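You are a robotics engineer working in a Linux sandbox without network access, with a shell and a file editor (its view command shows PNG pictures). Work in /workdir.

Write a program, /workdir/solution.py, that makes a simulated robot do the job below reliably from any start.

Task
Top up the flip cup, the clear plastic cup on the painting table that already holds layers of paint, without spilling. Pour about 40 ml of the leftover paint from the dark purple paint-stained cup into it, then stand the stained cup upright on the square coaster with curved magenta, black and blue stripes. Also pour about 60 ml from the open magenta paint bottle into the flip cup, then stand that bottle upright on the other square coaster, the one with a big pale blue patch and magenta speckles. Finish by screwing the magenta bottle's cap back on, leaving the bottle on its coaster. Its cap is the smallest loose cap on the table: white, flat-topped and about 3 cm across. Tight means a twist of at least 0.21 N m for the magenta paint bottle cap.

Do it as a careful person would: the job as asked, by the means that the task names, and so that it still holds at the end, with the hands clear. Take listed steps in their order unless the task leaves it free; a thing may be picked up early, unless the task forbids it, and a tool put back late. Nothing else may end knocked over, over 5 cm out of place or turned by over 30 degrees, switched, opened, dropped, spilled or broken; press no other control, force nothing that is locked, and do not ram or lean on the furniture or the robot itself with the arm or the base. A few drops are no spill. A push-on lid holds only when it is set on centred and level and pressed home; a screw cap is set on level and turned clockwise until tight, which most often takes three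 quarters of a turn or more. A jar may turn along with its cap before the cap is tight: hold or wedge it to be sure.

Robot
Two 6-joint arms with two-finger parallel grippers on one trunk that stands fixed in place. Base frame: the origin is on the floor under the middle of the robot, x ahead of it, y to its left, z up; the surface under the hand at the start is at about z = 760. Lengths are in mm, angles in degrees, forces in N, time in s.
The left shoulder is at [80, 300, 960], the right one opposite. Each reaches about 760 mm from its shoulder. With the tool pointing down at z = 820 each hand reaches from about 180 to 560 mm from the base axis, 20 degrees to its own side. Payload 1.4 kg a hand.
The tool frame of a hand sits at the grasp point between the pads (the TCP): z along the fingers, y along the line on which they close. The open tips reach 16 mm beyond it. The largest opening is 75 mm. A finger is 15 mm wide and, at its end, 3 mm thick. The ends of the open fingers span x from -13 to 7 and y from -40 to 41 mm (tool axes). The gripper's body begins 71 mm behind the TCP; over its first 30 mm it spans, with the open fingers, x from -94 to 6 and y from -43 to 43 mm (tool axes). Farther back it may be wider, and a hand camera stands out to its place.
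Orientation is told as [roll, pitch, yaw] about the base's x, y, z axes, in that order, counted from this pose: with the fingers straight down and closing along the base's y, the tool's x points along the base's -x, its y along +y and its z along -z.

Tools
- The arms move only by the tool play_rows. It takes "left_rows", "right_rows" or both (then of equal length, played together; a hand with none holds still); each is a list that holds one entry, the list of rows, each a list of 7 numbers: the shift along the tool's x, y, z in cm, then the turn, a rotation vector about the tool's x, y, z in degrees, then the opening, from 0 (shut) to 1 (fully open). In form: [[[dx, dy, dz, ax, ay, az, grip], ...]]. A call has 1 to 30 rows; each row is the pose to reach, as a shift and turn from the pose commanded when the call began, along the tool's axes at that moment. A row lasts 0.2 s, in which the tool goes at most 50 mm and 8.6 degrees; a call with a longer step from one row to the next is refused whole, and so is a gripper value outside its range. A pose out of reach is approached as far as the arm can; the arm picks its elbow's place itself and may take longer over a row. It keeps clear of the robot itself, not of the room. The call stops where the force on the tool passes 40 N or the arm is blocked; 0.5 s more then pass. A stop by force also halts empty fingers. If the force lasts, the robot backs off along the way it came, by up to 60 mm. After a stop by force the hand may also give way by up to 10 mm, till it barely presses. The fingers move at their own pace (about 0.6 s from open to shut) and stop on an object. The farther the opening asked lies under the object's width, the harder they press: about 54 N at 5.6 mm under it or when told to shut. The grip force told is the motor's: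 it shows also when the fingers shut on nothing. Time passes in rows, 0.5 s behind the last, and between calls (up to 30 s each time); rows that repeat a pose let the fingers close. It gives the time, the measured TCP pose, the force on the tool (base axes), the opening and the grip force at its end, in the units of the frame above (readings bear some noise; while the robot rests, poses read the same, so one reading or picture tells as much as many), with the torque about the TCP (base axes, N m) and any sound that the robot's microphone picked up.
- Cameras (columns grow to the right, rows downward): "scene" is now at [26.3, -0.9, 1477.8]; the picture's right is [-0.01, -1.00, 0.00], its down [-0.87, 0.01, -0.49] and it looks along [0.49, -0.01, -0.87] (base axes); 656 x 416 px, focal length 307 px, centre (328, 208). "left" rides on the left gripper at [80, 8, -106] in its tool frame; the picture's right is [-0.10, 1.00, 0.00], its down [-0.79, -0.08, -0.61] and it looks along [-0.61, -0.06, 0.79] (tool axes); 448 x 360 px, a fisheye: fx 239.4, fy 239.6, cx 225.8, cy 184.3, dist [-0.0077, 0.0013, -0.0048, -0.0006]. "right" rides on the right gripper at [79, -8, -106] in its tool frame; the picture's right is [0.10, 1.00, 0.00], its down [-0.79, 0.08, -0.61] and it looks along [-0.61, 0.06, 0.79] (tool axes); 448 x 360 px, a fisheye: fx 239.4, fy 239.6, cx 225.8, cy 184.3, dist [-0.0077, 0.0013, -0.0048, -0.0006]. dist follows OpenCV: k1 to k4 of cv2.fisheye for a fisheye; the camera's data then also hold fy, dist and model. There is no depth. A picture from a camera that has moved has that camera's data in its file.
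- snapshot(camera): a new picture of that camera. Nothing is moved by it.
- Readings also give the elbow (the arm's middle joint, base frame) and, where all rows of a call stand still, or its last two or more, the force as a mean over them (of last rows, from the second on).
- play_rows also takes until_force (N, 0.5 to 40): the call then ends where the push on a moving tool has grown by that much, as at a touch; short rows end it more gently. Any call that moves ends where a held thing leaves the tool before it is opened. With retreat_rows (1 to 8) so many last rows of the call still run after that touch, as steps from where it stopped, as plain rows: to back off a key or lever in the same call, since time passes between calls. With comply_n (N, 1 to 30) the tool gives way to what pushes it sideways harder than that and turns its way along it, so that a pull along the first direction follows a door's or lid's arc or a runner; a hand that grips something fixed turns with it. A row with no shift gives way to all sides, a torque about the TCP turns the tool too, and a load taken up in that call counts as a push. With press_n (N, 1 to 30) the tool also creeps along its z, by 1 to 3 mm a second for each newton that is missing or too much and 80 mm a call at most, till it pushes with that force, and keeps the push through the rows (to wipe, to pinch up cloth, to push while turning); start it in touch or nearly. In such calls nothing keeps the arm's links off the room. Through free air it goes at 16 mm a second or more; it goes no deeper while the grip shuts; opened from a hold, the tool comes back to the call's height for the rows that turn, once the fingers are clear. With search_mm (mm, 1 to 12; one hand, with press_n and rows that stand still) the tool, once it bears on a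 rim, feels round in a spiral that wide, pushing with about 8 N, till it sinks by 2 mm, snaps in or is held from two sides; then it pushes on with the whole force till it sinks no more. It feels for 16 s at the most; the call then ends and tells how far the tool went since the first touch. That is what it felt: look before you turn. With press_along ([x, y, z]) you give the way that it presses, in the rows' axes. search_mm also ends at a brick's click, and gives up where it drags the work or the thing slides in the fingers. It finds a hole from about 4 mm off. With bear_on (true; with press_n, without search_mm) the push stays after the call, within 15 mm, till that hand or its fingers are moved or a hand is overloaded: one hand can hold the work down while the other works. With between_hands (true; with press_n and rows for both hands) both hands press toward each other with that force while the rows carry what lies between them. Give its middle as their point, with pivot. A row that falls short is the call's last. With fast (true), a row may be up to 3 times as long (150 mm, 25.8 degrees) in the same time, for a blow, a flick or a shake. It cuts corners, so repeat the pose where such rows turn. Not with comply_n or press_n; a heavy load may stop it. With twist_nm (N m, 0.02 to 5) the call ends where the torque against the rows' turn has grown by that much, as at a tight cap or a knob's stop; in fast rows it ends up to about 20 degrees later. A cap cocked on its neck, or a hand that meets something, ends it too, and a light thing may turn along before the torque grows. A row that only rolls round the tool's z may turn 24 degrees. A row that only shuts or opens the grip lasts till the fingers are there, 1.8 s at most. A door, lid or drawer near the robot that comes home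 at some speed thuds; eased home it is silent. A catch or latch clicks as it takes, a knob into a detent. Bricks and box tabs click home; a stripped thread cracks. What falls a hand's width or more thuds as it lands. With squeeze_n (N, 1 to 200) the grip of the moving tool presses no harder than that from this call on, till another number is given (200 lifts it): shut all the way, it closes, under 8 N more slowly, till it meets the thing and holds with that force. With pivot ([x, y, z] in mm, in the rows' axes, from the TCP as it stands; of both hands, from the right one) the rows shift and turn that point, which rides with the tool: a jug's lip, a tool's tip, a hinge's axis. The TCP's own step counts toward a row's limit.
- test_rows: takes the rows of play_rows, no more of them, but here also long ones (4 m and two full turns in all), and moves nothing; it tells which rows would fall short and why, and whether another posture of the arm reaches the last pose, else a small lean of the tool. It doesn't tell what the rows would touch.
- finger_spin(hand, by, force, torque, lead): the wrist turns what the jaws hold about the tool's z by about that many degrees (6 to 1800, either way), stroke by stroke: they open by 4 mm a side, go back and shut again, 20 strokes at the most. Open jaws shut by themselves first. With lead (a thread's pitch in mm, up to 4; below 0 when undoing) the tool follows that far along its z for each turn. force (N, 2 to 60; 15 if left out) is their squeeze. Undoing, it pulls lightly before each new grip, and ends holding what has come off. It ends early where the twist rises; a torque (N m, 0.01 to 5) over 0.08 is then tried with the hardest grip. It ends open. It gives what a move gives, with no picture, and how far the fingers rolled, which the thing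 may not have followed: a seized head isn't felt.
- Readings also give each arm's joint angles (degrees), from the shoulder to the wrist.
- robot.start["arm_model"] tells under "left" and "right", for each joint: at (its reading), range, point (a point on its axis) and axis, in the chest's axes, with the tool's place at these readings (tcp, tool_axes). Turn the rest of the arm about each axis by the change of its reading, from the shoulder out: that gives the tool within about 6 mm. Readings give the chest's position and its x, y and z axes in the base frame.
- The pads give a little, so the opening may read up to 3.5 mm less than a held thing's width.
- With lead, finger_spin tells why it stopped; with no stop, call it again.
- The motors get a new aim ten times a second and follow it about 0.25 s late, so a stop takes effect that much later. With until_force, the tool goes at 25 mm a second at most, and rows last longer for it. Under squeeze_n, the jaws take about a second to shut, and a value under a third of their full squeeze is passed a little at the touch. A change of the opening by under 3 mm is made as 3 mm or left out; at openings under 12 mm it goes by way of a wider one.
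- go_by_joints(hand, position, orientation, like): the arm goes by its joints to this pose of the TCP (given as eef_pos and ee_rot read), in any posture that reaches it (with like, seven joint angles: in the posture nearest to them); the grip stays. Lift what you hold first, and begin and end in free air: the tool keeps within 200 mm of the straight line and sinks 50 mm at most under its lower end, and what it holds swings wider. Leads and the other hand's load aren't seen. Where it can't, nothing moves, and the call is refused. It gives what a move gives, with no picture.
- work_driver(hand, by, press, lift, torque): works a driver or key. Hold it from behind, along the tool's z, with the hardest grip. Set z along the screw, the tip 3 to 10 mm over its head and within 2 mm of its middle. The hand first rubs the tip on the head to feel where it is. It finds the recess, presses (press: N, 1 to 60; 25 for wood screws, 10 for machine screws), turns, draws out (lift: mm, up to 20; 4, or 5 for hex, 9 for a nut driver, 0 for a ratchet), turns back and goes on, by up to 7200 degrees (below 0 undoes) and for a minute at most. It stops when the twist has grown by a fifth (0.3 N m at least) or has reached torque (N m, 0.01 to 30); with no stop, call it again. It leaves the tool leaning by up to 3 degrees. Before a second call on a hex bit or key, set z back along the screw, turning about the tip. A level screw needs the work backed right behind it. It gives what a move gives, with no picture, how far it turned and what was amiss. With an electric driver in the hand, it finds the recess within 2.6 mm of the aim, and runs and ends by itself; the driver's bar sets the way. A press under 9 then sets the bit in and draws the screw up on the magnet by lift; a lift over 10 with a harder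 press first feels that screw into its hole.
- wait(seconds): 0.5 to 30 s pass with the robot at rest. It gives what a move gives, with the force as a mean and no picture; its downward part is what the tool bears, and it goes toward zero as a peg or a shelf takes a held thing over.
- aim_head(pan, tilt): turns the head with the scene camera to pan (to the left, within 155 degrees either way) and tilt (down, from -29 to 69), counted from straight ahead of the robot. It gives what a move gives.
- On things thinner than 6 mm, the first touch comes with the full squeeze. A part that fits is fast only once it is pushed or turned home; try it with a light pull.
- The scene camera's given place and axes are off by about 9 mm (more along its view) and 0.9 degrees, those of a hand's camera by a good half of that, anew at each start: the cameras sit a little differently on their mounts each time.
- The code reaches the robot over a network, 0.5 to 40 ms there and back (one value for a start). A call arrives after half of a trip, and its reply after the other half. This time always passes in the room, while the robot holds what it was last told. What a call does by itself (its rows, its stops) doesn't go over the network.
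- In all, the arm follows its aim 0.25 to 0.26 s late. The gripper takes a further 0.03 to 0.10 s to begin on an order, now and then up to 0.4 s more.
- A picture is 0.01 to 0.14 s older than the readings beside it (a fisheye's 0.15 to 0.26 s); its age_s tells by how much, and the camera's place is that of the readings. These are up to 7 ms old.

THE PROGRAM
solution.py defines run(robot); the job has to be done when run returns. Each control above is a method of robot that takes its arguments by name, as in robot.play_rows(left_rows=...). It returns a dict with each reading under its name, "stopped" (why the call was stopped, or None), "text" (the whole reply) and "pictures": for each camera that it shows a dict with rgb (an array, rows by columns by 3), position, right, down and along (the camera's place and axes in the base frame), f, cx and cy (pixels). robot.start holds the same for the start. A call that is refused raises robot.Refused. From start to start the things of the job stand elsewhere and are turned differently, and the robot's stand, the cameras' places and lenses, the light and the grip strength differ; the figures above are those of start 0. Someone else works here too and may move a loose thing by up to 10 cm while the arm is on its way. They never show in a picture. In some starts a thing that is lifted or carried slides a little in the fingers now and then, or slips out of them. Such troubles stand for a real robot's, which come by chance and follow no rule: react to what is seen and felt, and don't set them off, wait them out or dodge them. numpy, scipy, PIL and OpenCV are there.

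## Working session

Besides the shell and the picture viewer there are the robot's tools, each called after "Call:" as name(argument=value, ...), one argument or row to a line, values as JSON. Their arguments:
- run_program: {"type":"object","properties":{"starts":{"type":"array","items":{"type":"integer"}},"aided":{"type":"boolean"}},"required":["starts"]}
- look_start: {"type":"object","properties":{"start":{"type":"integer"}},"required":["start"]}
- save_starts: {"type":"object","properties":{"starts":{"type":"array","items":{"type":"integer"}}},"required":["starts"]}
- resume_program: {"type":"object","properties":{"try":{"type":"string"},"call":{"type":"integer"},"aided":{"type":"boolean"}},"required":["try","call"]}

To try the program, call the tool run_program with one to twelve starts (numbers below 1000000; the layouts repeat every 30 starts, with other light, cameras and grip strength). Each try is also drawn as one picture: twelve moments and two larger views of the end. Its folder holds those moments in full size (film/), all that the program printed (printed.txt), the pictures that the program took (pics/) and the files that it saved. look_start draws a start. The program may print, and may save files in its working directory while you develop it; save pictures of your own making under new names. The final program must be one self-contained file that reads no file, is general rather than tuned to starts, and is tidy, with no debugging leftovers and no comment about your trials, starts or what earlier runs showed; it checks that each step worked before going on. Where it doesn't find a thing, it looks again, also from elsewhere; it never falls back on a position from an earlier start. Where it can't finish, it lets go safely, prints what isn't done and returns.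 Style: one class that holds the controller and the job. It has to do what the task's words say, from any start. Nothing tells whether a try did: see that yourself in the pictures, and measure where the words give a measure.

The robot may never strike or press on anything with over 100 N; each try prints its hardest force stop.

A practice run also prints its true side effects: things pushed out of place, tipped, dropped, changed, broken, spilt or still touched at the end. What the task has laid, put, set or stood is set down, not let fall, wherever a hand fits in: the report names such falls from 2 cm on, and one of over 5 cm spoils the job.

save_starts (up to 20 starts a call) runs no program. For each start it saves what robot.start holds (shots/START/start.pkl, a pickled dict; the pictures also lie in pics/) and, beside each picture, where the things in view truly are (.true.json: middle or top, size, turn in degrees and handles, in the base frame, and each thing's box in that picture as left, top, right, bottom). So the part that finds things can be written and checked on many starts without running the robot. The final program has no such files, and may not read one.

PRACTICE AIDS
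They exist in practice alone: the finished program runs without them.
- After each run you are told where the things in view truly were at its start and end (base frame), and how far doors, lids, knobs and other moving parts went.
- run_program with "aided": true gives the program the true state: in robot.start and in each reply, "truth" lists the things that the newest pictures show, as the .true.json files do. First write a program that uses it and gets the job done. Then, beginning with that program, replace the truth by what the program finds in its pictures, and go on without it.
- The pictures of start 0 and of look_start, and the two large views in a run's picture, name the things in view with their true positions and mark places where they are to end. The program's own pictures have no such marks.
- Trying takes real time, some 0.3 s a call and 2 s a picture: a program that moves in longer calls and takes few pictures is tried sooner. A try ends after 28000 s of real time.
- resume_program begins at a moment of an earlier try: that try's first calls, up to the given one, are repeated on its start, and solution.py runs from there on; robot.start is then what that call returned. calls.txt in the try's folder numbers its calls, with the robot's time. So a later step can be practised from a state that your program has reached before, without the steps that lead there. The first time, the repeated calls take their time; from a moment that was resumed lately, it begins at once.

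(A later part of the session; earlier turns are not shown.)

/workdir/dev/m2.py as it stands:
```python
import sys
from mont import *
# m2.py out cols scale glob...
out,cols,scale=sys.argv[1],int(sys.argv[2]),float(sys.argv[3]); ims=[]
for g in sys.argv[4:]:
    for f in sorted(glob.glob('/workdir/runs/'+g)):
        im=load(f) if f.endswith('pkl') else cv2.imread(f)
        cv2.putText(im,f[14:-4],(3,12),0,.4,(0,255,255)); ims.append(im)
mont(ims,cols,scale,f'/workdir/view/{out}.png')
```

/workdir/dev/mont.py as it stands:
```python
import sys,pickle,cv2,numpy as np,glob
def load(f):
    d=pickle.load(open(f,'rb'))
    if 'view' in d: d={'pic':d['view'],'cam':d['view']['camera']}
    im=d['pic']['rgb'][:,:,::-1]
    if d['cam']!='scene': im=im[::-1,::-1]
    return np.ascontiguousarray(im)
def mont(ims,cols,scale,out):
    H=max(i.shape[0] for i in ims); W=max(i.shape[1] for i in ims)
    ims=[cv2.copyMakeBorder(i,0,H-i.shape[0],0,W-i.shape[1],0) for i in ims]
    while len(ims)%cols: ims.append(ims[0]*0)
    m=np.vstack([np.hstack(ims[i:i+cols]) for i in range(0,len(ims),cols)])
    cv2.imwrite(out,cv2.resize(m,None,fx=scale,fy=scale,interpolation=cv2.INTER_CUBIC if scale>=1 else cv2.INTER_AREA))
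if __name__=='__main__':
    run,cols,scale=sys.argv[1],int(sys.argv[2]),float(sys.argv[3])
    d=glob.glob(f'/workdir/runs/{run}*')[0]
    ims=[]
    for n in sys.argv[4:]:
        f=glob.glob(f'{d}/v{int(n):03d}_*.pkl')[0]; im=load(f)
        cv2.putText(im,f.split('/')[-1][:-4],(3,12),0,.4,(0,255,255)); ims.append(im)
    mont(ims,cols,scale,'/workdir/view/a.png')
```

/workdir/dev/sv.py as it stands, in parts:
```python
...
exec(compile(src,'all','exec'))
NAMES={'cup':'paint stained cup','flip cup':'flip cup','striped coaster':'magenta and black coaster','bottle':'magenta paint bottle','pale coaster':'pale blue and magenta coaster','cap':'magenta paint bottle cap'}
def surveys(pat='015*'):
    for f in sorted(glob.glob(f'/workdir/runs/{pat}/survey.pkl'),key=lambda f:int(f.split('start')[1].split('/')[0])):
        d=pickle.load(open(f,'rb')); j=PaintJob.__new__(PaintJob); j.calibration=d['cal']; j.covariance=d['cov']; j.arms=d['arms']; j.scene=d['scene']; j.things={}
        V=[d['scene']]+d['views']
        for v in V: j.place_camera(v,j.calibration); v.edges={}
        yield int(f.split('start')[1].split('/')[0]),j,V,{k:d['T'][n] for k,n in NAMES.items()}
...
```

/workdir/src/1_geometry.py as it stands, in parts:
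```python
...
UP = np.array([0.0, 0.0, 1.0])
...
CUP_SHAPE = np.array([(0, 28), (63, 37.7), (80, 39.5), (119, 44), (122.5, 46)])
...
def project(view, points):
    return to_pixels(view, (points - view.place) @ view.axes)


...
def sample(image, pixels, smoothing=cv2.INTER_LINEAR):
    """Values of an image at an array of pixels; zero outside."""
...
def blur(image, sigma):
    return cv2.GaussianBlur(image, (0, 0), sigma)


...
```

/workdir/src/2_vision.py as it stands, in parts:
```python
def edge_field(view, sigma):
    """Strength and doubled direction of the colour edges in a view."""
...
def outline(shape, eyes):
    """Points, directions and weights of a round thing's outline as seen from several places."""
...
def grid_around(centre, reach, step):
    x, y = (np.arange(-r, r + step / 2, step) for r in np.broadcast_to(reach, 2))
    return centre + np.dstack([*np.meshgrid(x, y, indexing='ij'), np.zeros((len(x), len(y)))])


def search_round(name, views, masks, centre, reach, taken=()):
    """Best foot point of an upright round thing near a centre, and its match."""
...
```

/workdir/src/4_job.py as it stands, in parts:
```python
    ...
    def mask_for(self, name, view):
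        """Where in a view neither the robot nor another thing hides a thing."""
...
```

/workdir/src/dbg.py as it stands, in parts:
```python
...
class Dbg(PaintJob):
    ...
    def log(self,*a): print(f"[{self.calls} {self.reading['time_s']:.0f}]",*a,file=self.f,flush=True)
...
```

View /workdir/view/a.png

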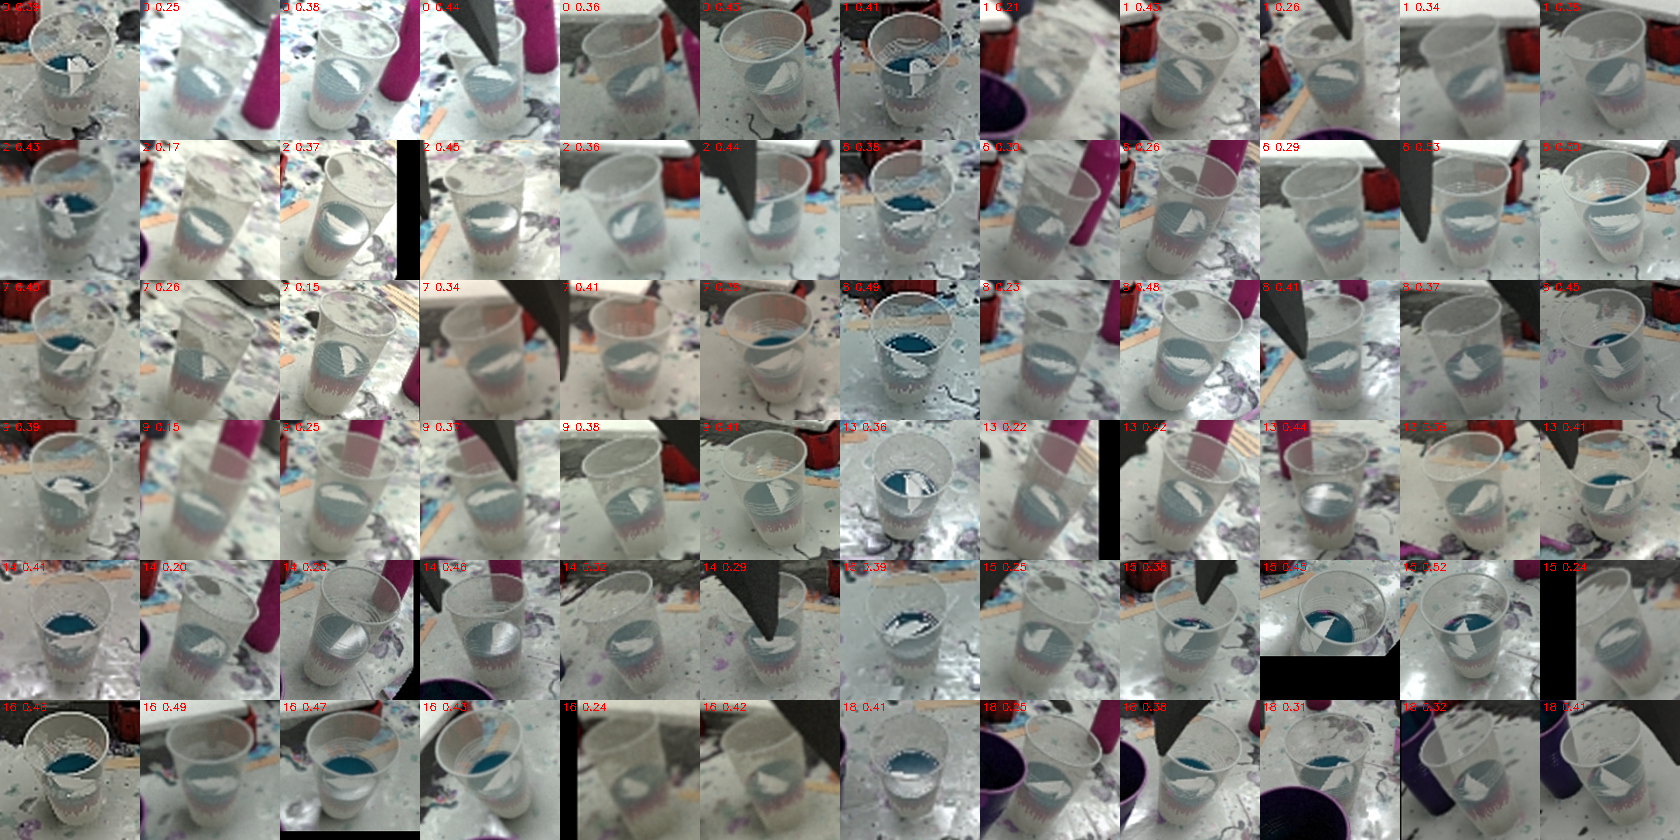

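```bash
cd /workdir/dev && cat > t23.py <<'E'
from sv import *
def feats(view,feet,mask,sigma,level=61.):
    shape=CUP_SHAPE; eyes=view.place-feet
    px=lambda local: project(view,feet[:,None]+local)
    P,D,W=outline(shape,eyes)
    a=np.arctan2(eyes[:,1:2],eyes[:,:1])+np.linspace(-np.pi,np.pi,24,endpoint=False)
    out=np.dstack([np.cos(a),np.sin(a),0*a]); r=np.interp(level,*shape.T)-.7
    P=np.concatenate([P,out*r+level*UP],1); D=np.concatenate([D,out[...,[1,0,2]]*[-1,1,0]],1); W=np.c_[W,np.ones_like(a)]
    p=px(P); x,y=np.moveaxis(px(P+D)-p,-1,0)
    n=np.dstack([y*y-x*x,-2*x*y])/(x*x+y*y+1e-9)[...,None]
    vis=W*sample(mask,p); e=(sample(edge_field(view,sigma),p)*n).sum(-1)
    m=lambda val,s: (val*vis[:,s]).sum(1)/(vis[:,s].sum(1)+1)
    S,R,F,L=slice(0,24),slice(24,48),slice(48,55),slice(55,79)
    grey=np.log(blur(view.rgb.mean(-1,dtype=np.float32),0.6*sigma)+25)
    nn=np.dstack([-y,x])[:,R]/np.hypot(x,y)[:,R,None]*(1.5+sigma)
    ridge=np.tanh((sample(grey,p[:,R])-.5*(sample(grey,p[:,R]+nn)+sample(grey,p[:,R]-nn)))/.05)
    ridge2=np.tanh((sample(grey,p[:,R])-np.maximum(sample(grey,p[:,R]+nn),sample(grey,p[:,R]-nn)))/.05)
    im=np.log(blur(view.rgb.astype(np.float32),1.)+25); blue=im[...,2]-im[...,0]; red=im[...,0]-im[...,1]
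    g0=np.percentile(grey,70)
    near=out[:,7:18]
    wall=lambda z: px(near*np.interp(z,*shape.T)+z*UP)
    disc=px(out*r*.7+level*UP)
    dark=np.clip((g0-.6-np.concatenate([sample(grey,wall(z)) for z in (10,30,50,80,100)],1))*5,0,1).mean(1)
    return np.c_[m(e[:,S],S),m(e[:,R],R),m(e[:,F],F),m(e[:,L],L),m(ridge,R),m(ridge2,R),
      np.tanh((sample(blue,disc).mean(1)-sample(blue,wall(8)).mean(1))/.1),
      np.tanh((sample(red,wall(32)).mean(1)-sample(red,wall(8)).mean(1))/.1),
      np.tanh((sample(grey,wall(10)).mean(1)-sample(grey,wall(36)).mean(1))/.15),dark], vis.sum(1)/W.sum(1)
if __name__=='__main__':
  D=[]
  for s,j,V,T in surveys():
    t=np.array(T['flip cup']['centre'],float); t[2]=760
    f,m=search_round('flip cup',V,[v.open for v in V],t,15)
    for v in V:
        near=grid_around(f,2,1).reshape(-1,3); far=grid_around(f,135,4).reshape(-1,3); far=far[np.linalg.norm(far-f,axis=1)>18]
        a,sh=feats(v,near,v.open,1.0)
        if sh[12]<.7: continue
        b,sb=feats(v,far,v.open,1.0)
        D.append((s,v.camera,a,b[sb>.6]))
  pickle.dump(D,open('/tmp/ff.pkl','wb'))
  A=np.array([d[2][12] for d in D]); B=np.vstack([d[3] for d in D])
  np.set_printoptions(precision=2)
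  print('side rim foot level ridge ridge2 blue red light dark'); print(A.mean(0),A.std(0),B.mean(0),B.std(0),sep='\n')
  def ev(w):
    w=np.array(w,float); t=np.array([(d[2]@w).max() for d in D]); f=np.array([(d[3]@w).max() for d in D])
    print(w,'true',np.percentile(t,[0,10,50]),'false',np.percentile(f,[50,90,100]),'margin',np.percentile(t-f,[0,10,50]))
  ev([.44,.44,.12,0,0,0,0,0,0,0]); ev([.3,.3,.1,.3,0,0,0,0,0,0]); ev([.25,.2,.05,.25,.25,0,0,0,0,0]); ev([.25,.2,.05,.25,.25,0,0,0,0,-.5]);ev([.25,.2,.05,.25,0,.25,0,0,0,-.5])
  ev([.2,.15,.05,.2,.2,0,.1,0,0,-.5]);ev([.2,.15,.05,.2,.2,0,.1,.1,.1,-.5]);ev([.25,.25,.05,0,.25,0,0,.1,.1,-.5])
E
python3 t23.py
```

```text
side rim foot level ridge ridge2 blue red light dark
[ 0.41  0.4   0.15  0.36  0.31 -0.16  0.76  0.37  0.28  0.02]
[0.11 0.18 0.13 0.13 0.34 0.33 0.22 0.17 0.32 0.06]
[-0.07  0.02  0.01  0.02  0.03 -0.41 -0.18  0.05  0.05  0.1 ]
[0.12 0.11 0.15 0.1  0.15 0.14 0.49 0.36 0.55 0.16]
[0.44 0.44 0.12 0.   0.   0.   0.   0.   0.   0.  ] true [0.15 0.31 0.43] false [0.29 0.68 0.82] margin [-0.67 -0.24  0.14]
[0.3 0.3 0.1 0.3 0.  0.  0.  0.  0.  0. ] true [0.19 0.28 0.44] false [0.26 0.52 0.67] margin [-0.43 -0.16  0.16]
[0.25 0.2  0.05 0.25 0.25 0.   0.   0.   0.   0.  ] true [0.11 0.22 0.49] false [0.26 0.55 0.73] margin [-0.51 -0.19  0.21]
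[ 0.25  0.2   0.05  0.25  0.25  0.    0.    0.    0.   -0.5 ] true [0.11 0.2  0.49] false [0.24 0.4  0.52] margin [-0.35 -0.15  0.24]
[ 0.25  0.2   0.05  0.25  0.    0.25  0.    0.    0.   -0.5 ] true [-0.02  0.12  0.34] false [0.1  0.23 0.35] margin [-0.31 -0.11  0.23]
[ 0.2   0.15  0.05  0.2   0.2   0.    0.1   0.    0.   -0.5 ] true [0.05 0.2  0.47] false [0.23 0.39 0.46] margin [-0.33 -0.13  0.24]
[ 0.2   0.15  0.05  0.2   0.2   0.    0.1   0.1   0.1  -0.5 ] true [0.06 0.32 0.53] false [0.25 0.35 0.49] margin [-0.22 -0.01  0.27]
[ 0.25  0.25  0.05  0.    0.25  0.    0.    0.1   0.1  -0.5 ] true [0.02 0.26 0.45] false [0.27 0.33 0.51] margin [-0.3  -0.06  0.17]
```

```bash
cd /workdir/dev && cat > t24.py <<'E'
from t23 import *
import sv,t23
np.set_printoptions(precision=2)
S=[]
for s,j,V,T in surveys():
    for k in('cup','bottle','flip cup'):
        t=np.array(T[k]['centre'],float); t[2]=760
        j.things[k],m=search_round(k,V,[v.open for v in V],t,15)
    f=j.things['flip cup']
    for v in V:
        mask=j.mask_for('flip cup',v)
        if feats(v,f[None],mask,1.)[1][0]>.7: S.append((s,v,mask,f))
for h in (121,122,123,124):
    row=[]
    for r in (44.5,45,45.5,46,46.5):
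        CUP_SHAPE[-1]=h,r
        row.append(np.mean([feats(v,grid_around(f,2,1).reshape(-1,3),m,.7)[0][:,4].max() for s,v,m,f in S]))
    print(h,np.array(row))
CUP_SHAPE[-1]=122.5,46
for lv in (59,60,61,62,63,64): print(lv,np.mean([feats(v,f[None],m,.7,lv)[0][0,3] for s,v,m,f in S]).round(3),end='; ')
pickle.dump(S,open('/tmp/fs.pkl','wb'))
E
python3 t24.py
```

```text
121 [0.4  0.46 0.52 0.58 0.62]
122 [0.37 0.43 0.5  0.56 0.59]
123 [0.33 0.39 0.47 0.52 0.55]
124 [0.29 0.35 0.4  0.45 0.47]
59 0.458; 60 0.441; 61 0.411; 62 0.374; 63 0.335; 64 0.299; 
```

```bash
cd /workdir/dev && cat > t25.py <<'E'
from t23 import *
np.set_printoptions(precision=2)
S=pickle.load(open('/tmp/fs.pkl','rb'))
for grp in (lambda v:v.camera=='scene',lambda v:v.camera!='scene'):
  for h in (119,120,121,122,123):
    row=[]
    for r in (46,46.5,47,47.5,48):
        CUP_SHAPE[-1]=h+.01,r
        row.append(np.mean([feats(v,grid_around(f,2,1).reshape(-1,3),m,.7)[0][:,4].max() for s,v,m,f in S if grp(v)]))
    print(h,np.array(row))
  CUP_SHAPE[-1]=122.5,46
  for lv in (55,56,57,58,59,60,61,62): print(lv,np.mean([feats(v,f[None],m,.7,lv)[0][0,3] for s,v,m,f in S if grp(v)]).round(3),end='; ')
  print()
for s,j,V,T in surveys(): print(T['flip cup'],T['cup']); break
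E
python3 t25.py
```

```text
119 [0.7  0.72 0.73 0.74 0.7 ]
120 [0.74 0.76 0.77 0.78 0.73]
121 [0.76 0.79 0.8  0.8  0.74]
122 [0.78 0.81 0.82 0.81 0.73]
123 [0.75 0.81 0.82 0.78 0.73]
55 0.709; 56 0.74; 57 0.756; 58 0.759; 59 0.748; 60 0.725; 61 0.693; 62 0.652; 
119 [0.5  0.53 0.53 0.51 0.47]
120 [0.54 0.59 0.6  0.58 0.54]
121 [0.55 0.59 0.6  0.59 0.55]
122 [0.52 0.55 0.57 0.56 0.51]
123 [0.48 0.51 0.52 0.49 0.45]
55 0.394; 56 0.406; 57 0.413; 58 0.415; 59 0.413; 60 0.397; 61 0.368; 62 0.332; 
{'name': 'flip cup', 'centre': [590.0, -34.0, 822.0], 'size': [92.0, 89.0, 124.0], 'yaw': -175.0, 'tilt': 0, 'foot_top_z': [760.0, 884.0]} {'name': 'paint stained cup', 'centre': [477.0, 259.0, 822.0], 'size': [92.0, 89.0, 124.0], 'yaw': 174.0, 'tilt': 0, 'foot_top_z': [760.0, 884.0]}
```

```bash
cd /workdir/dev && cat > t26.py <<'E'
from t23 import *
from scipy.optimize import minimize
np.set_printoptions(precision=2)
S=pickle.load(open('/tmp/fs.pkl','rb'))
CUP_SHAPE[-1]=121.5,47
D=[]
for s,v,m,f in S:
    near=grid_around(f,3,1).reshape(-1,3); far=grid_around(f,135,3.5).reshape(-1,3); far=far[np.linalg.norm(far-f,axis=1)>18]
    a,sh=feats(v,near,m,1.0,58.); b,sb=feats(v,far,m,1.0,58.)
    D.append((s,v.camera,a,b[sb>.6]))
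def ev(w):
    w=np.array(w,float); t=np.array([(d[2]@w).max() for d in D]); f=np.array([(d[3]@w).max() for d in D])
    print(w,'true',np.percentile(t,[0,10,50]),'false',np.percentile(f,[50,90,100]),'margin',np.percentile(t-f,[0,10,50]))
print('side rim foot level ridge ridge2 blue red light dark')
ev([.44,.44,.12,0,0,0,0,0,0,0]); ev([.3,.3,.1,.3,0,0,0,0,0,0]); ev([.25,.2,.05,.25,.25,0,0,0,0,0]); ev([.25,.2,.05,.25,.25,0,0,0,0,-.5])
ev([.2,.15,.05,.2,.2,0,.1,0,0,-.5]);ev([.2,.15,.05,.2,.2,0,.1,.1,.1,-.5]);ev([.25,.25,.05,0,.25,0,0,.1,.1,-.5]); ev([.25,.25,.07,.25,.18,0,0,0,0,-.5])
from scipy.special import logsumexp
def loss(w): return np.mean([np.logaddexp(0,logsumexp(d[3]@w)-logsumexp(d[2]@w)) for d in D])+.002*w@w
w=minimize(loss,np.ones(10),method='L-BFGS-B').x; ev(w/w[w>0].sum())
E
python3 t26.py
```

```text
side rim foot level ridge ridge2 blue red light dark
[0.44 0.44 0.12 0.   0.   0.   0.   0.   0.   0.  ] true [0.18 0.36 0.45] false [0.28 0.39 0.79] margin [-0.37 -0.05  0.16]
[0.3 0.3 0.1 0.3 0.  0.  0.  0.  0.  0. ] true [0.19 0.35 0.44] false [0.25 0.36 0.59] margin [-0.15 -0.02  0.19]
[0.25 0.2  0.05 0.25 0.25 0.   0.   0.   0.   0.  ] true [0.2  0.34 0.53] false [0.25 0.35 0.67] margin [-0.21 -0.03  0.26]
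[ 0.25  0.2   0.05  0.25  0.25  0.    0.    0.    0.   -0.5 ] true [0.2  0.34 0.52] false [0.23 0.31 0.59] margin [-0.21  0.05  0.27]
[ 0.2   0.15  0.05  0.2   0.2   0.    0.1   0.    0.   -0.5 ] true [0.2  0.32 0.49] false [0.23 0.31 0.44] margin [-0.18  0.04  0.26]
[ 0.2   0.15  0.05  0.2   0.2   0.    0.1   0.1   0.1  -0.5 ] true [0.18 0.44 0.56] false [0.24 0.33 0.46] margin [-0.1   0.12  0.31]
[ 0.25  0.25  0.05  0.    0.25  0.    0.    0.1   0.1  -0.5 ] true [0.18 0.34 0.49] false [0.26 0.3  0.51] margin [-0.1   0.06  0.23]
[ 0.25  0.25  0.07  0.25  0.18  0.    0.    0.    0.   -0.5 ] true [0.19 0.34 0.49] false [0.22 0.31 0.57] margin [-0.18  0.02  0.26]
[ 0.25  0.13 -0.02  0.18  0.07  0.07  0.12  0.14  0.04 -0.09] true [0.26 0.41 0.49] false [0.22 0.34 0.44] margin [-0.08  0.09  0.27]
```

```bash
cd /workdir/runs && for d in 00[5-9]* 01[01]*; do echo $d $(ls $d/*.pkl 2>/dev/null | wc -l) $(ls $d/*.pkl 2>/dev/null| sed 's/.*\///; s/v0*//; s/.pkl//' | tr '\n' ' ' | cut -c1-420); done
```

```text
005_start0 34 _right_flip 1_left_p76 2_right_p76 3_left_p76 4_right_p76 5_left_p80 6_right_p80 7_left_p80 8_right_p80 9_left_p83 10_right_p83 11_left_p83 12_right_p83 13_left_p86 14_right_p86 15_left_p86 16_right_p86 17_left_p90 18_right_p90 19_left_p90 20_right_p90 21_left_p95 22_right_p95 23_left_p95 24_right_p95 25_left_back 26_right_back 27_left_back 28_right_back 29_left_back 30_right_back 31_scene_back 32_right_flip 33_right
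006_start0 10 _left_pl 1_scene_pl 2_scene_pl 3_left_flip 4_right_pre 5_right_at 6_scene_at 7_right_shut 8_right_up 9_scene_up
007_start0 22 _left_flip 1_left_p65 2_left_p65 3_left_p72 4_left_p72 5_left_p76 6_left_p76 7_left_p80 8_left_p80 9_left_p83 10_left_p83 11_left_p86 12_left_p86 13_left_p89 14_left_p89 15_left_p92 16_left_p92 17_scene_p 18_right_p 19_left_back 20_left_back 21_left_back
008_start0 22 _left_flip 1_left_p65 2_left_p65 3_left_p76 4_left_p76 5_left_p82 6_left_p82 7_left_p85 8_left_p85 9_left_p88 10_left_p88 11_left_p91 12_left_p91 13_left_p94 14_left_p94 15_left_p97 16_left_p97 17_scene_p 18_right_p 19_left_back 20_left_back 21_left_back
009_start0 12 _scene_pl 1_scene_pl 2_scene_pl 3_right_cap 4_right_cap 5_right_cap 6_right_cap 7_right_cap 8_left_hold 9_left_hold 10_left_hold 11_scene_hold
010_start0 8 _left_hold 1_left_hold 2_left_hold 3_scene_hold 4_right_over 5_scene_over 6_right_over 7_right_over
011_start0 16 _right_s 1_right_s 2_right_s 3_right_s 4_right_s 5_right_s 6_right_s 7_right_s 8_right_s 9_right_s 10_right_s 11_right_s 12_right_s 13_right_s 14_right_s 15_right_s
```

```bash
cd /workdir/dev && python3 m2.py a 4 1 '005_start0/v000*' '005_start0/v03[12]*' '005_start0/v020*' '008_start0/v000*' '008_start0/v01[27]*' '008_start0/v021*'
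```

```text
(no output)
```

View /workdir/view/a.png

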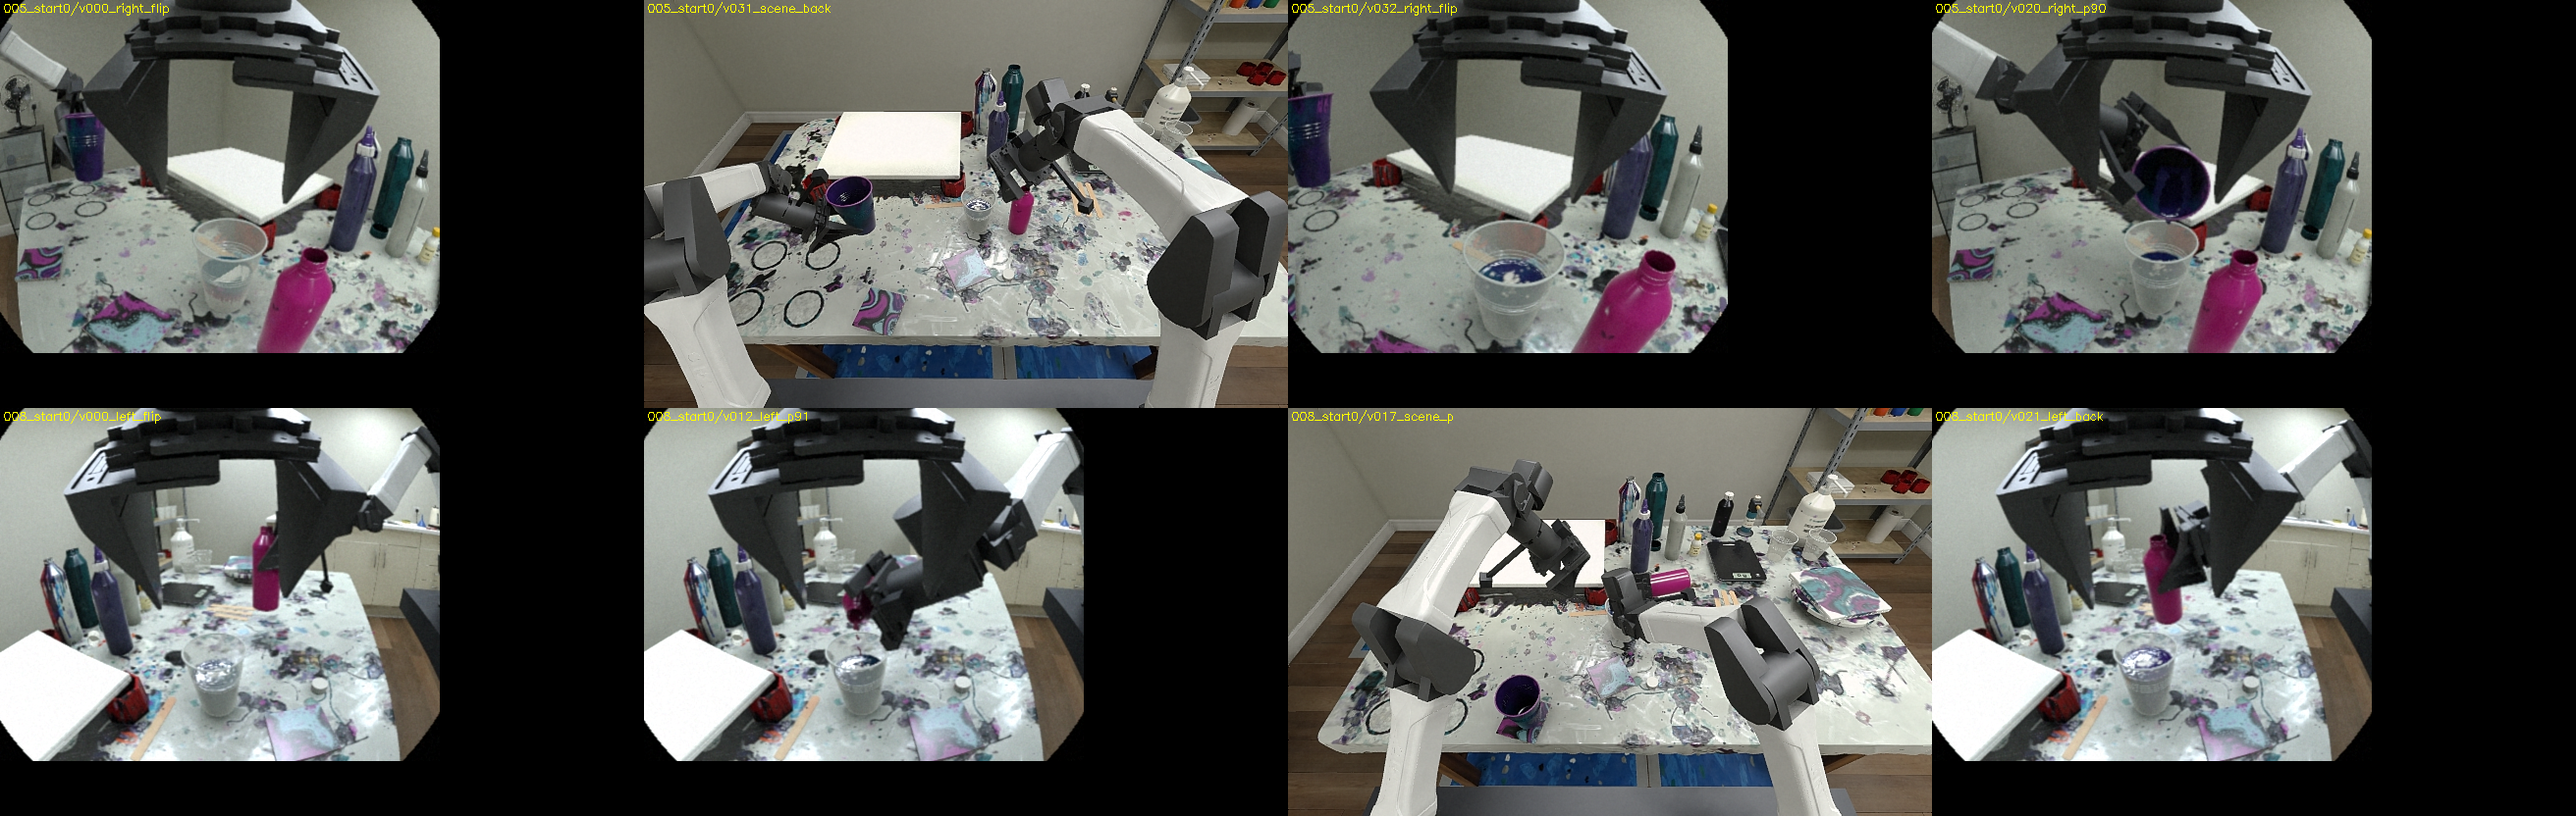

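```bash
cd /workdir && cat dev/e8.py dev/e9.py | cut -c1-200; grep -v '^left_\|^right_\|^chest\|^head' runs/011_start0/printed.txt | cut -c1-260 | head -50; grep -i -n 'search\|sank\|sink\|touch' runs/010_start0/printed.txt | cut -c1-400 | head
```

```text
def run(robot):
    b=Base(robot)
    b.cmd['right']=(np.array([438.4,-10.2,952.9]),from_rpy([-.2,-24.35,40.67])); b.grip['right']=0
    def st():
        b.snap('right','s'); t=b.T['magenta paint bottle cap']; u=b.T['magenta paint bottle']
        print('CAP',t['centre'],t['yaw'],t['tilt'],'BOT',u['centre'],u['yaw'],u['tilt'],{k:v for k,v in t.items() if k not in('name','centre','size','yaw','tilt','foot_top_z')},'tcp',b.pose('right')[0
    def call(rows,**kw):
        rep=b.take(robot.play_rows(right_rows=[[[float(x) for x in r] for r in rows]],**kw))
        print(rep['time_s'],rep['right_wrist_force'],rep['right_ft_torque'],rep['right_ee_rot'],rep['right_gripper_width'],rep['stopped'],[l for l in rep['text'].split('\n') if not l.startswith(('left
    up=b.cmd['right'][1].T@[0,0,1.]
    piv=[float(x) for x in b.cmd['right'][1].T@(4*hor(40)+[0,0,-12])]
    call([[0]*7]*5,press_n=6,press_along=[float(-x) for x in up],search_mm=5); st()
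    def turn(a,g,n,**kw): call([[0,0,0,*(up*a*k/n),g] for k in range(1,n+1)],pivot=piv,**kw)
    turn(-35,0,7,twist_nm=.3); st()
    for i in range(7):
        call([[0,0,0,0,0,0,.58]]*3); turn(70,.58,12); st()
        call([[0]*7]*5,squeeze_n=30)
        turn(-70,0,14,twist_nm=.3); st()
def run(robot):
    b=Base(robot); log=[]
    b.show=lambda h,tag='':log.append((h,b.cmd[h],b.pose(h)))
    import builtins
    def sw(h,p,R):
        a=ik(h,*b.cmd[h])[0]; q,m=ik(h,np.array(p,float),R)
        if m<2: print('skip',h,np.round(p),round(m)); return False
        n=int(np.abs(a-q).max()/4)+1
        path=[fk(h,a+(q-a)*k/n) for k in range(1,n)]+[(np.array(p,float),R)]
        low=min(min(P[2],(P+B@[95,0,-106])[2],(P+B@[-94,0,-71])[2]) for P,B in path)
        if low<945: print('low',h,np.round(p),round(low)); return False
        b.follow(h,path,hold=1); return True
    home={h:(np.array([340,s*330,1010.]),frame(0,80)) for h,s in(('left',1),('right',-1))}
    for h in home: b.move(h,b.cmd[h][0]+[0,0,90],b.cmd[h][1])
    for h in home: sw(h,*home[h])
    b.take(robot.aim_head(pan=0,tilt=55)); time.sleep(.3); b.snap('scene','ref')
    T={k:np.array(v['centre']) for k,v in b.T.items()}
    for h,s in(('left',1),('right',-1)):
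        b.snap(h,'home')
        P=[([400,s*170,990],frame(-s*10,85)),([470,s*60,990],frame(-s*30,70)),([520,s*200,1000],frame(0,60)),([420,s*120,980],frame(-s*75,70)),
           ([480,s*250,990],frame(-s*80,42,180)),([380,s*150,990],frame(-s*100,42,180)),([560,s*60,1010],frame(-s*75,45,110*s)),([560,s*60,1010],frame(-s*40,45,-60*s)),([600,s*200,1050],frame(-s*15,40
        for i,(p,R) in enumerate(P):
            if sw(h,p,R): time.sleep(.3); b.snap(h,f'k{i}')
        sw(h,*home[h])
    pickle.dump(log,open('log.pkl','wb'))
270.0 [0.2, 0.5, 0.5] [-0.07, 0.07, -0.01] [-0.4, -27.3, 40.2] 30.7 stopped in row 5 (right hand): it sank and bears again, or is held from two sides; the commanded pose is now the measured one ['the right tool went since the first touch: [2.4, 1.3, -11.2]', '
CAP [444.0, -8.0, 935.0] -63.0 1 BOT [442.0, -9.0, 853.0] 160.0 1 {} tcp [440.8  -6.6 948.3]
272.0 [-7.1, -8.2, -4.7] [0.09, -0.09, 0.12] [1.2, -26.7, 5.0] 30.7 None []
CAP [444.0, -10.0, 935.0] -98.0 1 BOT [442.0, -10.0, 852.0] 160.0 1 {} tcp [438.5  -5.3 947.3]
273.7 [-0.4, -0.4, 1.0] [0.01, 0.0, 0.0] [1.3, -26.7, 5.0] 43.6 None []
276.8 [-9.8, -6.6, -3.1] [0.03, -0.07, 0.03] [-2.8, -26.7, 76.2] 43.6 None []
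CAP [444.0, -10.0, 935.0] -98.0 1 BOT [442.0, -10.0, 852.0] 160.0 1 {} tcp [442.4  -7.9 949.7]
278.9 [-2.5, -0.7, 0.4] [-0.02, -0.09, 0.01] [-2.8, -26.8, 76.1] 31.0 None []
282.2 [-4.6, -4.8, -0.2] [-0.13, -0.03, 0.1] [1.0, -27.1, 5.3] 31.0 None []
CAP [443.0, -13.0, 934.0] -167.0 2 BOT [442.0, -11.0, 853.0] 159.0 1 {} tcp [440.   -7.5 949.4]
284.4 [-1.1, 0.6, 0.3] [-0.01, 0.03, 0.01] [0.9, -27.1, 5.4] 43.9 None []
287.5 [-9.4, -4.6, -2.9] [0.02, -0.08, -0.06] [-2.4, -26.6, 75.8] 43.9 None []
CAP [443.0, -13.0, 934.0] -167.0 1 BOT [442.0, -11.0, 853.0] 159.0 1 {} tcp [442.1  -8.6 948.9]
289.7 [-4.0, -1.6, -0.2] [0.01, -0.13, -0.01] [-2.4, -26.6, 75.9] 31.0 None []
293.0 [-7.3, -7.8, 0.7] [0.16, -0.11, 0.12] [1.2, -27.1, 4.9] 31.0 None []
CAP [442.0, -13.0, 934.0] 123.0 2 BOT [442.0, -11.0, 853.0] 159.0 2 {} tcp [441.4  -7.7 948.8]
295.2 [0.5, -0.2, 0.4] [-0.01, -0.02, 0.04] [1.2, -27.1, 4.8] 43.9 None []
298.1 [0.3, 0.8, 0.3] [-0.05, -0.03, -0.04] [-2.6, -26.5, 75.8] 43.9 None []
CAP [442.0, -13.0, 934.0] 123.0 2 BOT [442.0, -11.0, 853.0] 159.0 2 {} tcp [442.5  -8.  949.6]
300.2 [-1.6, -0.1, 0.5] [-0.09, -0.07, -0.02] [-2.6, -26.6, 76.1] 30.4 None []
303.6 [-1.6, -4.4, 1.0] [0.14, 0.08, 0.09] [1.3, -27.2, 4.7] 30.4 None []
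CAP [441.0, -14.0, 933.0] 53.0 2 BOT [442.0, -12.0, 853.0] 159.0 2 {} tcp [442.2  -8.  949.1]
305.3 [-0.8, -0.1, 0.0] [-0.02, -0.01, -0.02] [1.3, -27.3, 4.7] 43.2 None []
308.2 [1.5, 0.9, 0.3] [-0.03, -0.01, -0.09] [-2.7, -26.8, 75.9] 43.2 None []
CAP [441.0, -14.0, 933.0] 53.0 2 BOT [442.0, -11.0, 853.0] 159.0 2 {} tcp [442.4  -8.  949.8]
310.4 [-5.5, -3.3, 0.5] [-0.05, -0.15, -0.04] [-2.5, -26.6, 76.1] 30.4 None []
312.8 [-0.3, 0.6, 0.3] [0.02, 0.06, -0.05] [-1.2, -27.2, 57.3] 30.4 stopped in row 5 (right hand): the torque grew by the amount asked; the commanded pose is now the measured one ['stopped in row 5 (right hand): the torque grew by the amount asked; the command
CAP [441.0, -14.0, 933.0] 34.0 2 BOT [441.0, -12.0, 853.0] 159.0 2 {} tcp [441.8  -7.3 949.6]
314.1 [0.0, -0.9, -1.0] [0.01, -0.01, -0.04] [-1.2, -27.3, 57.5] 43.6 None []
317.1 [-13.5, -6.7, -6.4] [0.23, -0.44, -0.05] [-5.2, -24.7, 125.6] 43.6 None ['right hand out of reach, approached as far as the arm can: row 12 (row 12: joint 4 at its end (1 is at the shoulder); short by 2.0 mm and 3.0 degrees)']
CAP [444.0, -11.0, 932.0] 35.0 1 BOT [443.0, -9.0, 852.0] 159.0 1 {} tcp [447.6  -5.2 953. ]
319.4 [-6.4, -2.9, 0.4] [0.27, -0.32, -0.12] [-5.5, -25.1, 125.6] 31.0 None []
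320.7 [-6.5, -4.6, -4.1] [0.06, -0.05, -0.21] [-5.7, -26.0, 118.1] 30.4 stopped in row 3 (right hand): the torque grew by the amount asked; the commanded pose is now the measured one ['stopped in row 3 (right hand): the torque grew by the amount asked; the com
CAP [447.0, -7.0, 932.0] 33.0 0 BOT [446.0, -7.0, 852.0] 159.0 0 {} tcp [445.7  -2.7 953.4]
322.8 [0.6, -0.6, 0.1] [-0.01, 0.01, 0.01] [-5.7, -26.0, 118.0] 43.2 None []
324.0 [4.2, 3.5, 0.5] [0.09, -0.04, -0.04] [-7.8, -24.7, 130.1] 43.2 None ['right hand out of reach, approached as far as the arm can: row 3 (row 3: joint 4 at its end (1 is at the shoulder); short by 2.0 mm and 6.0 degrees)']
CAP [448.0, -5.0, 932.0] 33.0 1 BOT [447.0, -5.0, 852.0] 159.0 1 {} tcp [450.3   1.2 956.3]
326.3 [-7.6, -3.6, 0.6] [0.31, -0.44, -0.04] [-7.3, -24.9, 129.8] 30.7 None []
327.3 [-6.4, -3.8, -3.6] [-0.01, 0.1, -0.16] [-7.8, -25.1, 127.5] 30.7 stopped in row 3 (right hand): the torque grew by the amount asked; the commanded pose is now the measured one ['stopped in row 3 (right hand): the torque grew by the amount asked; the comm
CAP [450.0, -2.0, 932.0] 29.0 1 BOT [450.0, -3.0, 852.0] 160.0 1 {} tcp [4.494e+02 6.000e-01 9.546e+02]
329.0 [0.3, 0.2, -0.4] [0.02, 0.01, 0.0] [-7.8, -25.1, 127.3] 43.6 None []
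329.9 [-9.2, -5.0, -4.2] [0.24, -0.42, 0.0] [-10.1, -24.1, 134.7] 43.9 None ['right hand out of reach, approached as far as the arm can: row 2 (row 2: joint 4 at its end (1 is at the shoulder); short by 1.0 mm and 6.0 degrees)']
CAP [451.0, -2.0, 932.0] 29.0 1 BOT [450.0, -3.0, 852.0] 160.0 1 {} tcp [453.2   4.1 959.3]
333.7 [-2.6, -1.0, -0.7] [0.19, -0.09, -0.06] [-10.6, -25.0, 134.8] 0.0 None []
337.0 [3.8, 0.6, 4.3] [-0.01, 0.06, 0.1] [-3.2, -33.3, 63.0] 0.0 None []
CAP [457.0, 9.0, 933.0] 29.0 5 BOT [455.0, 3.0, 853.0] 160.0 5 {} tcp [449.    5.  964.8]
```

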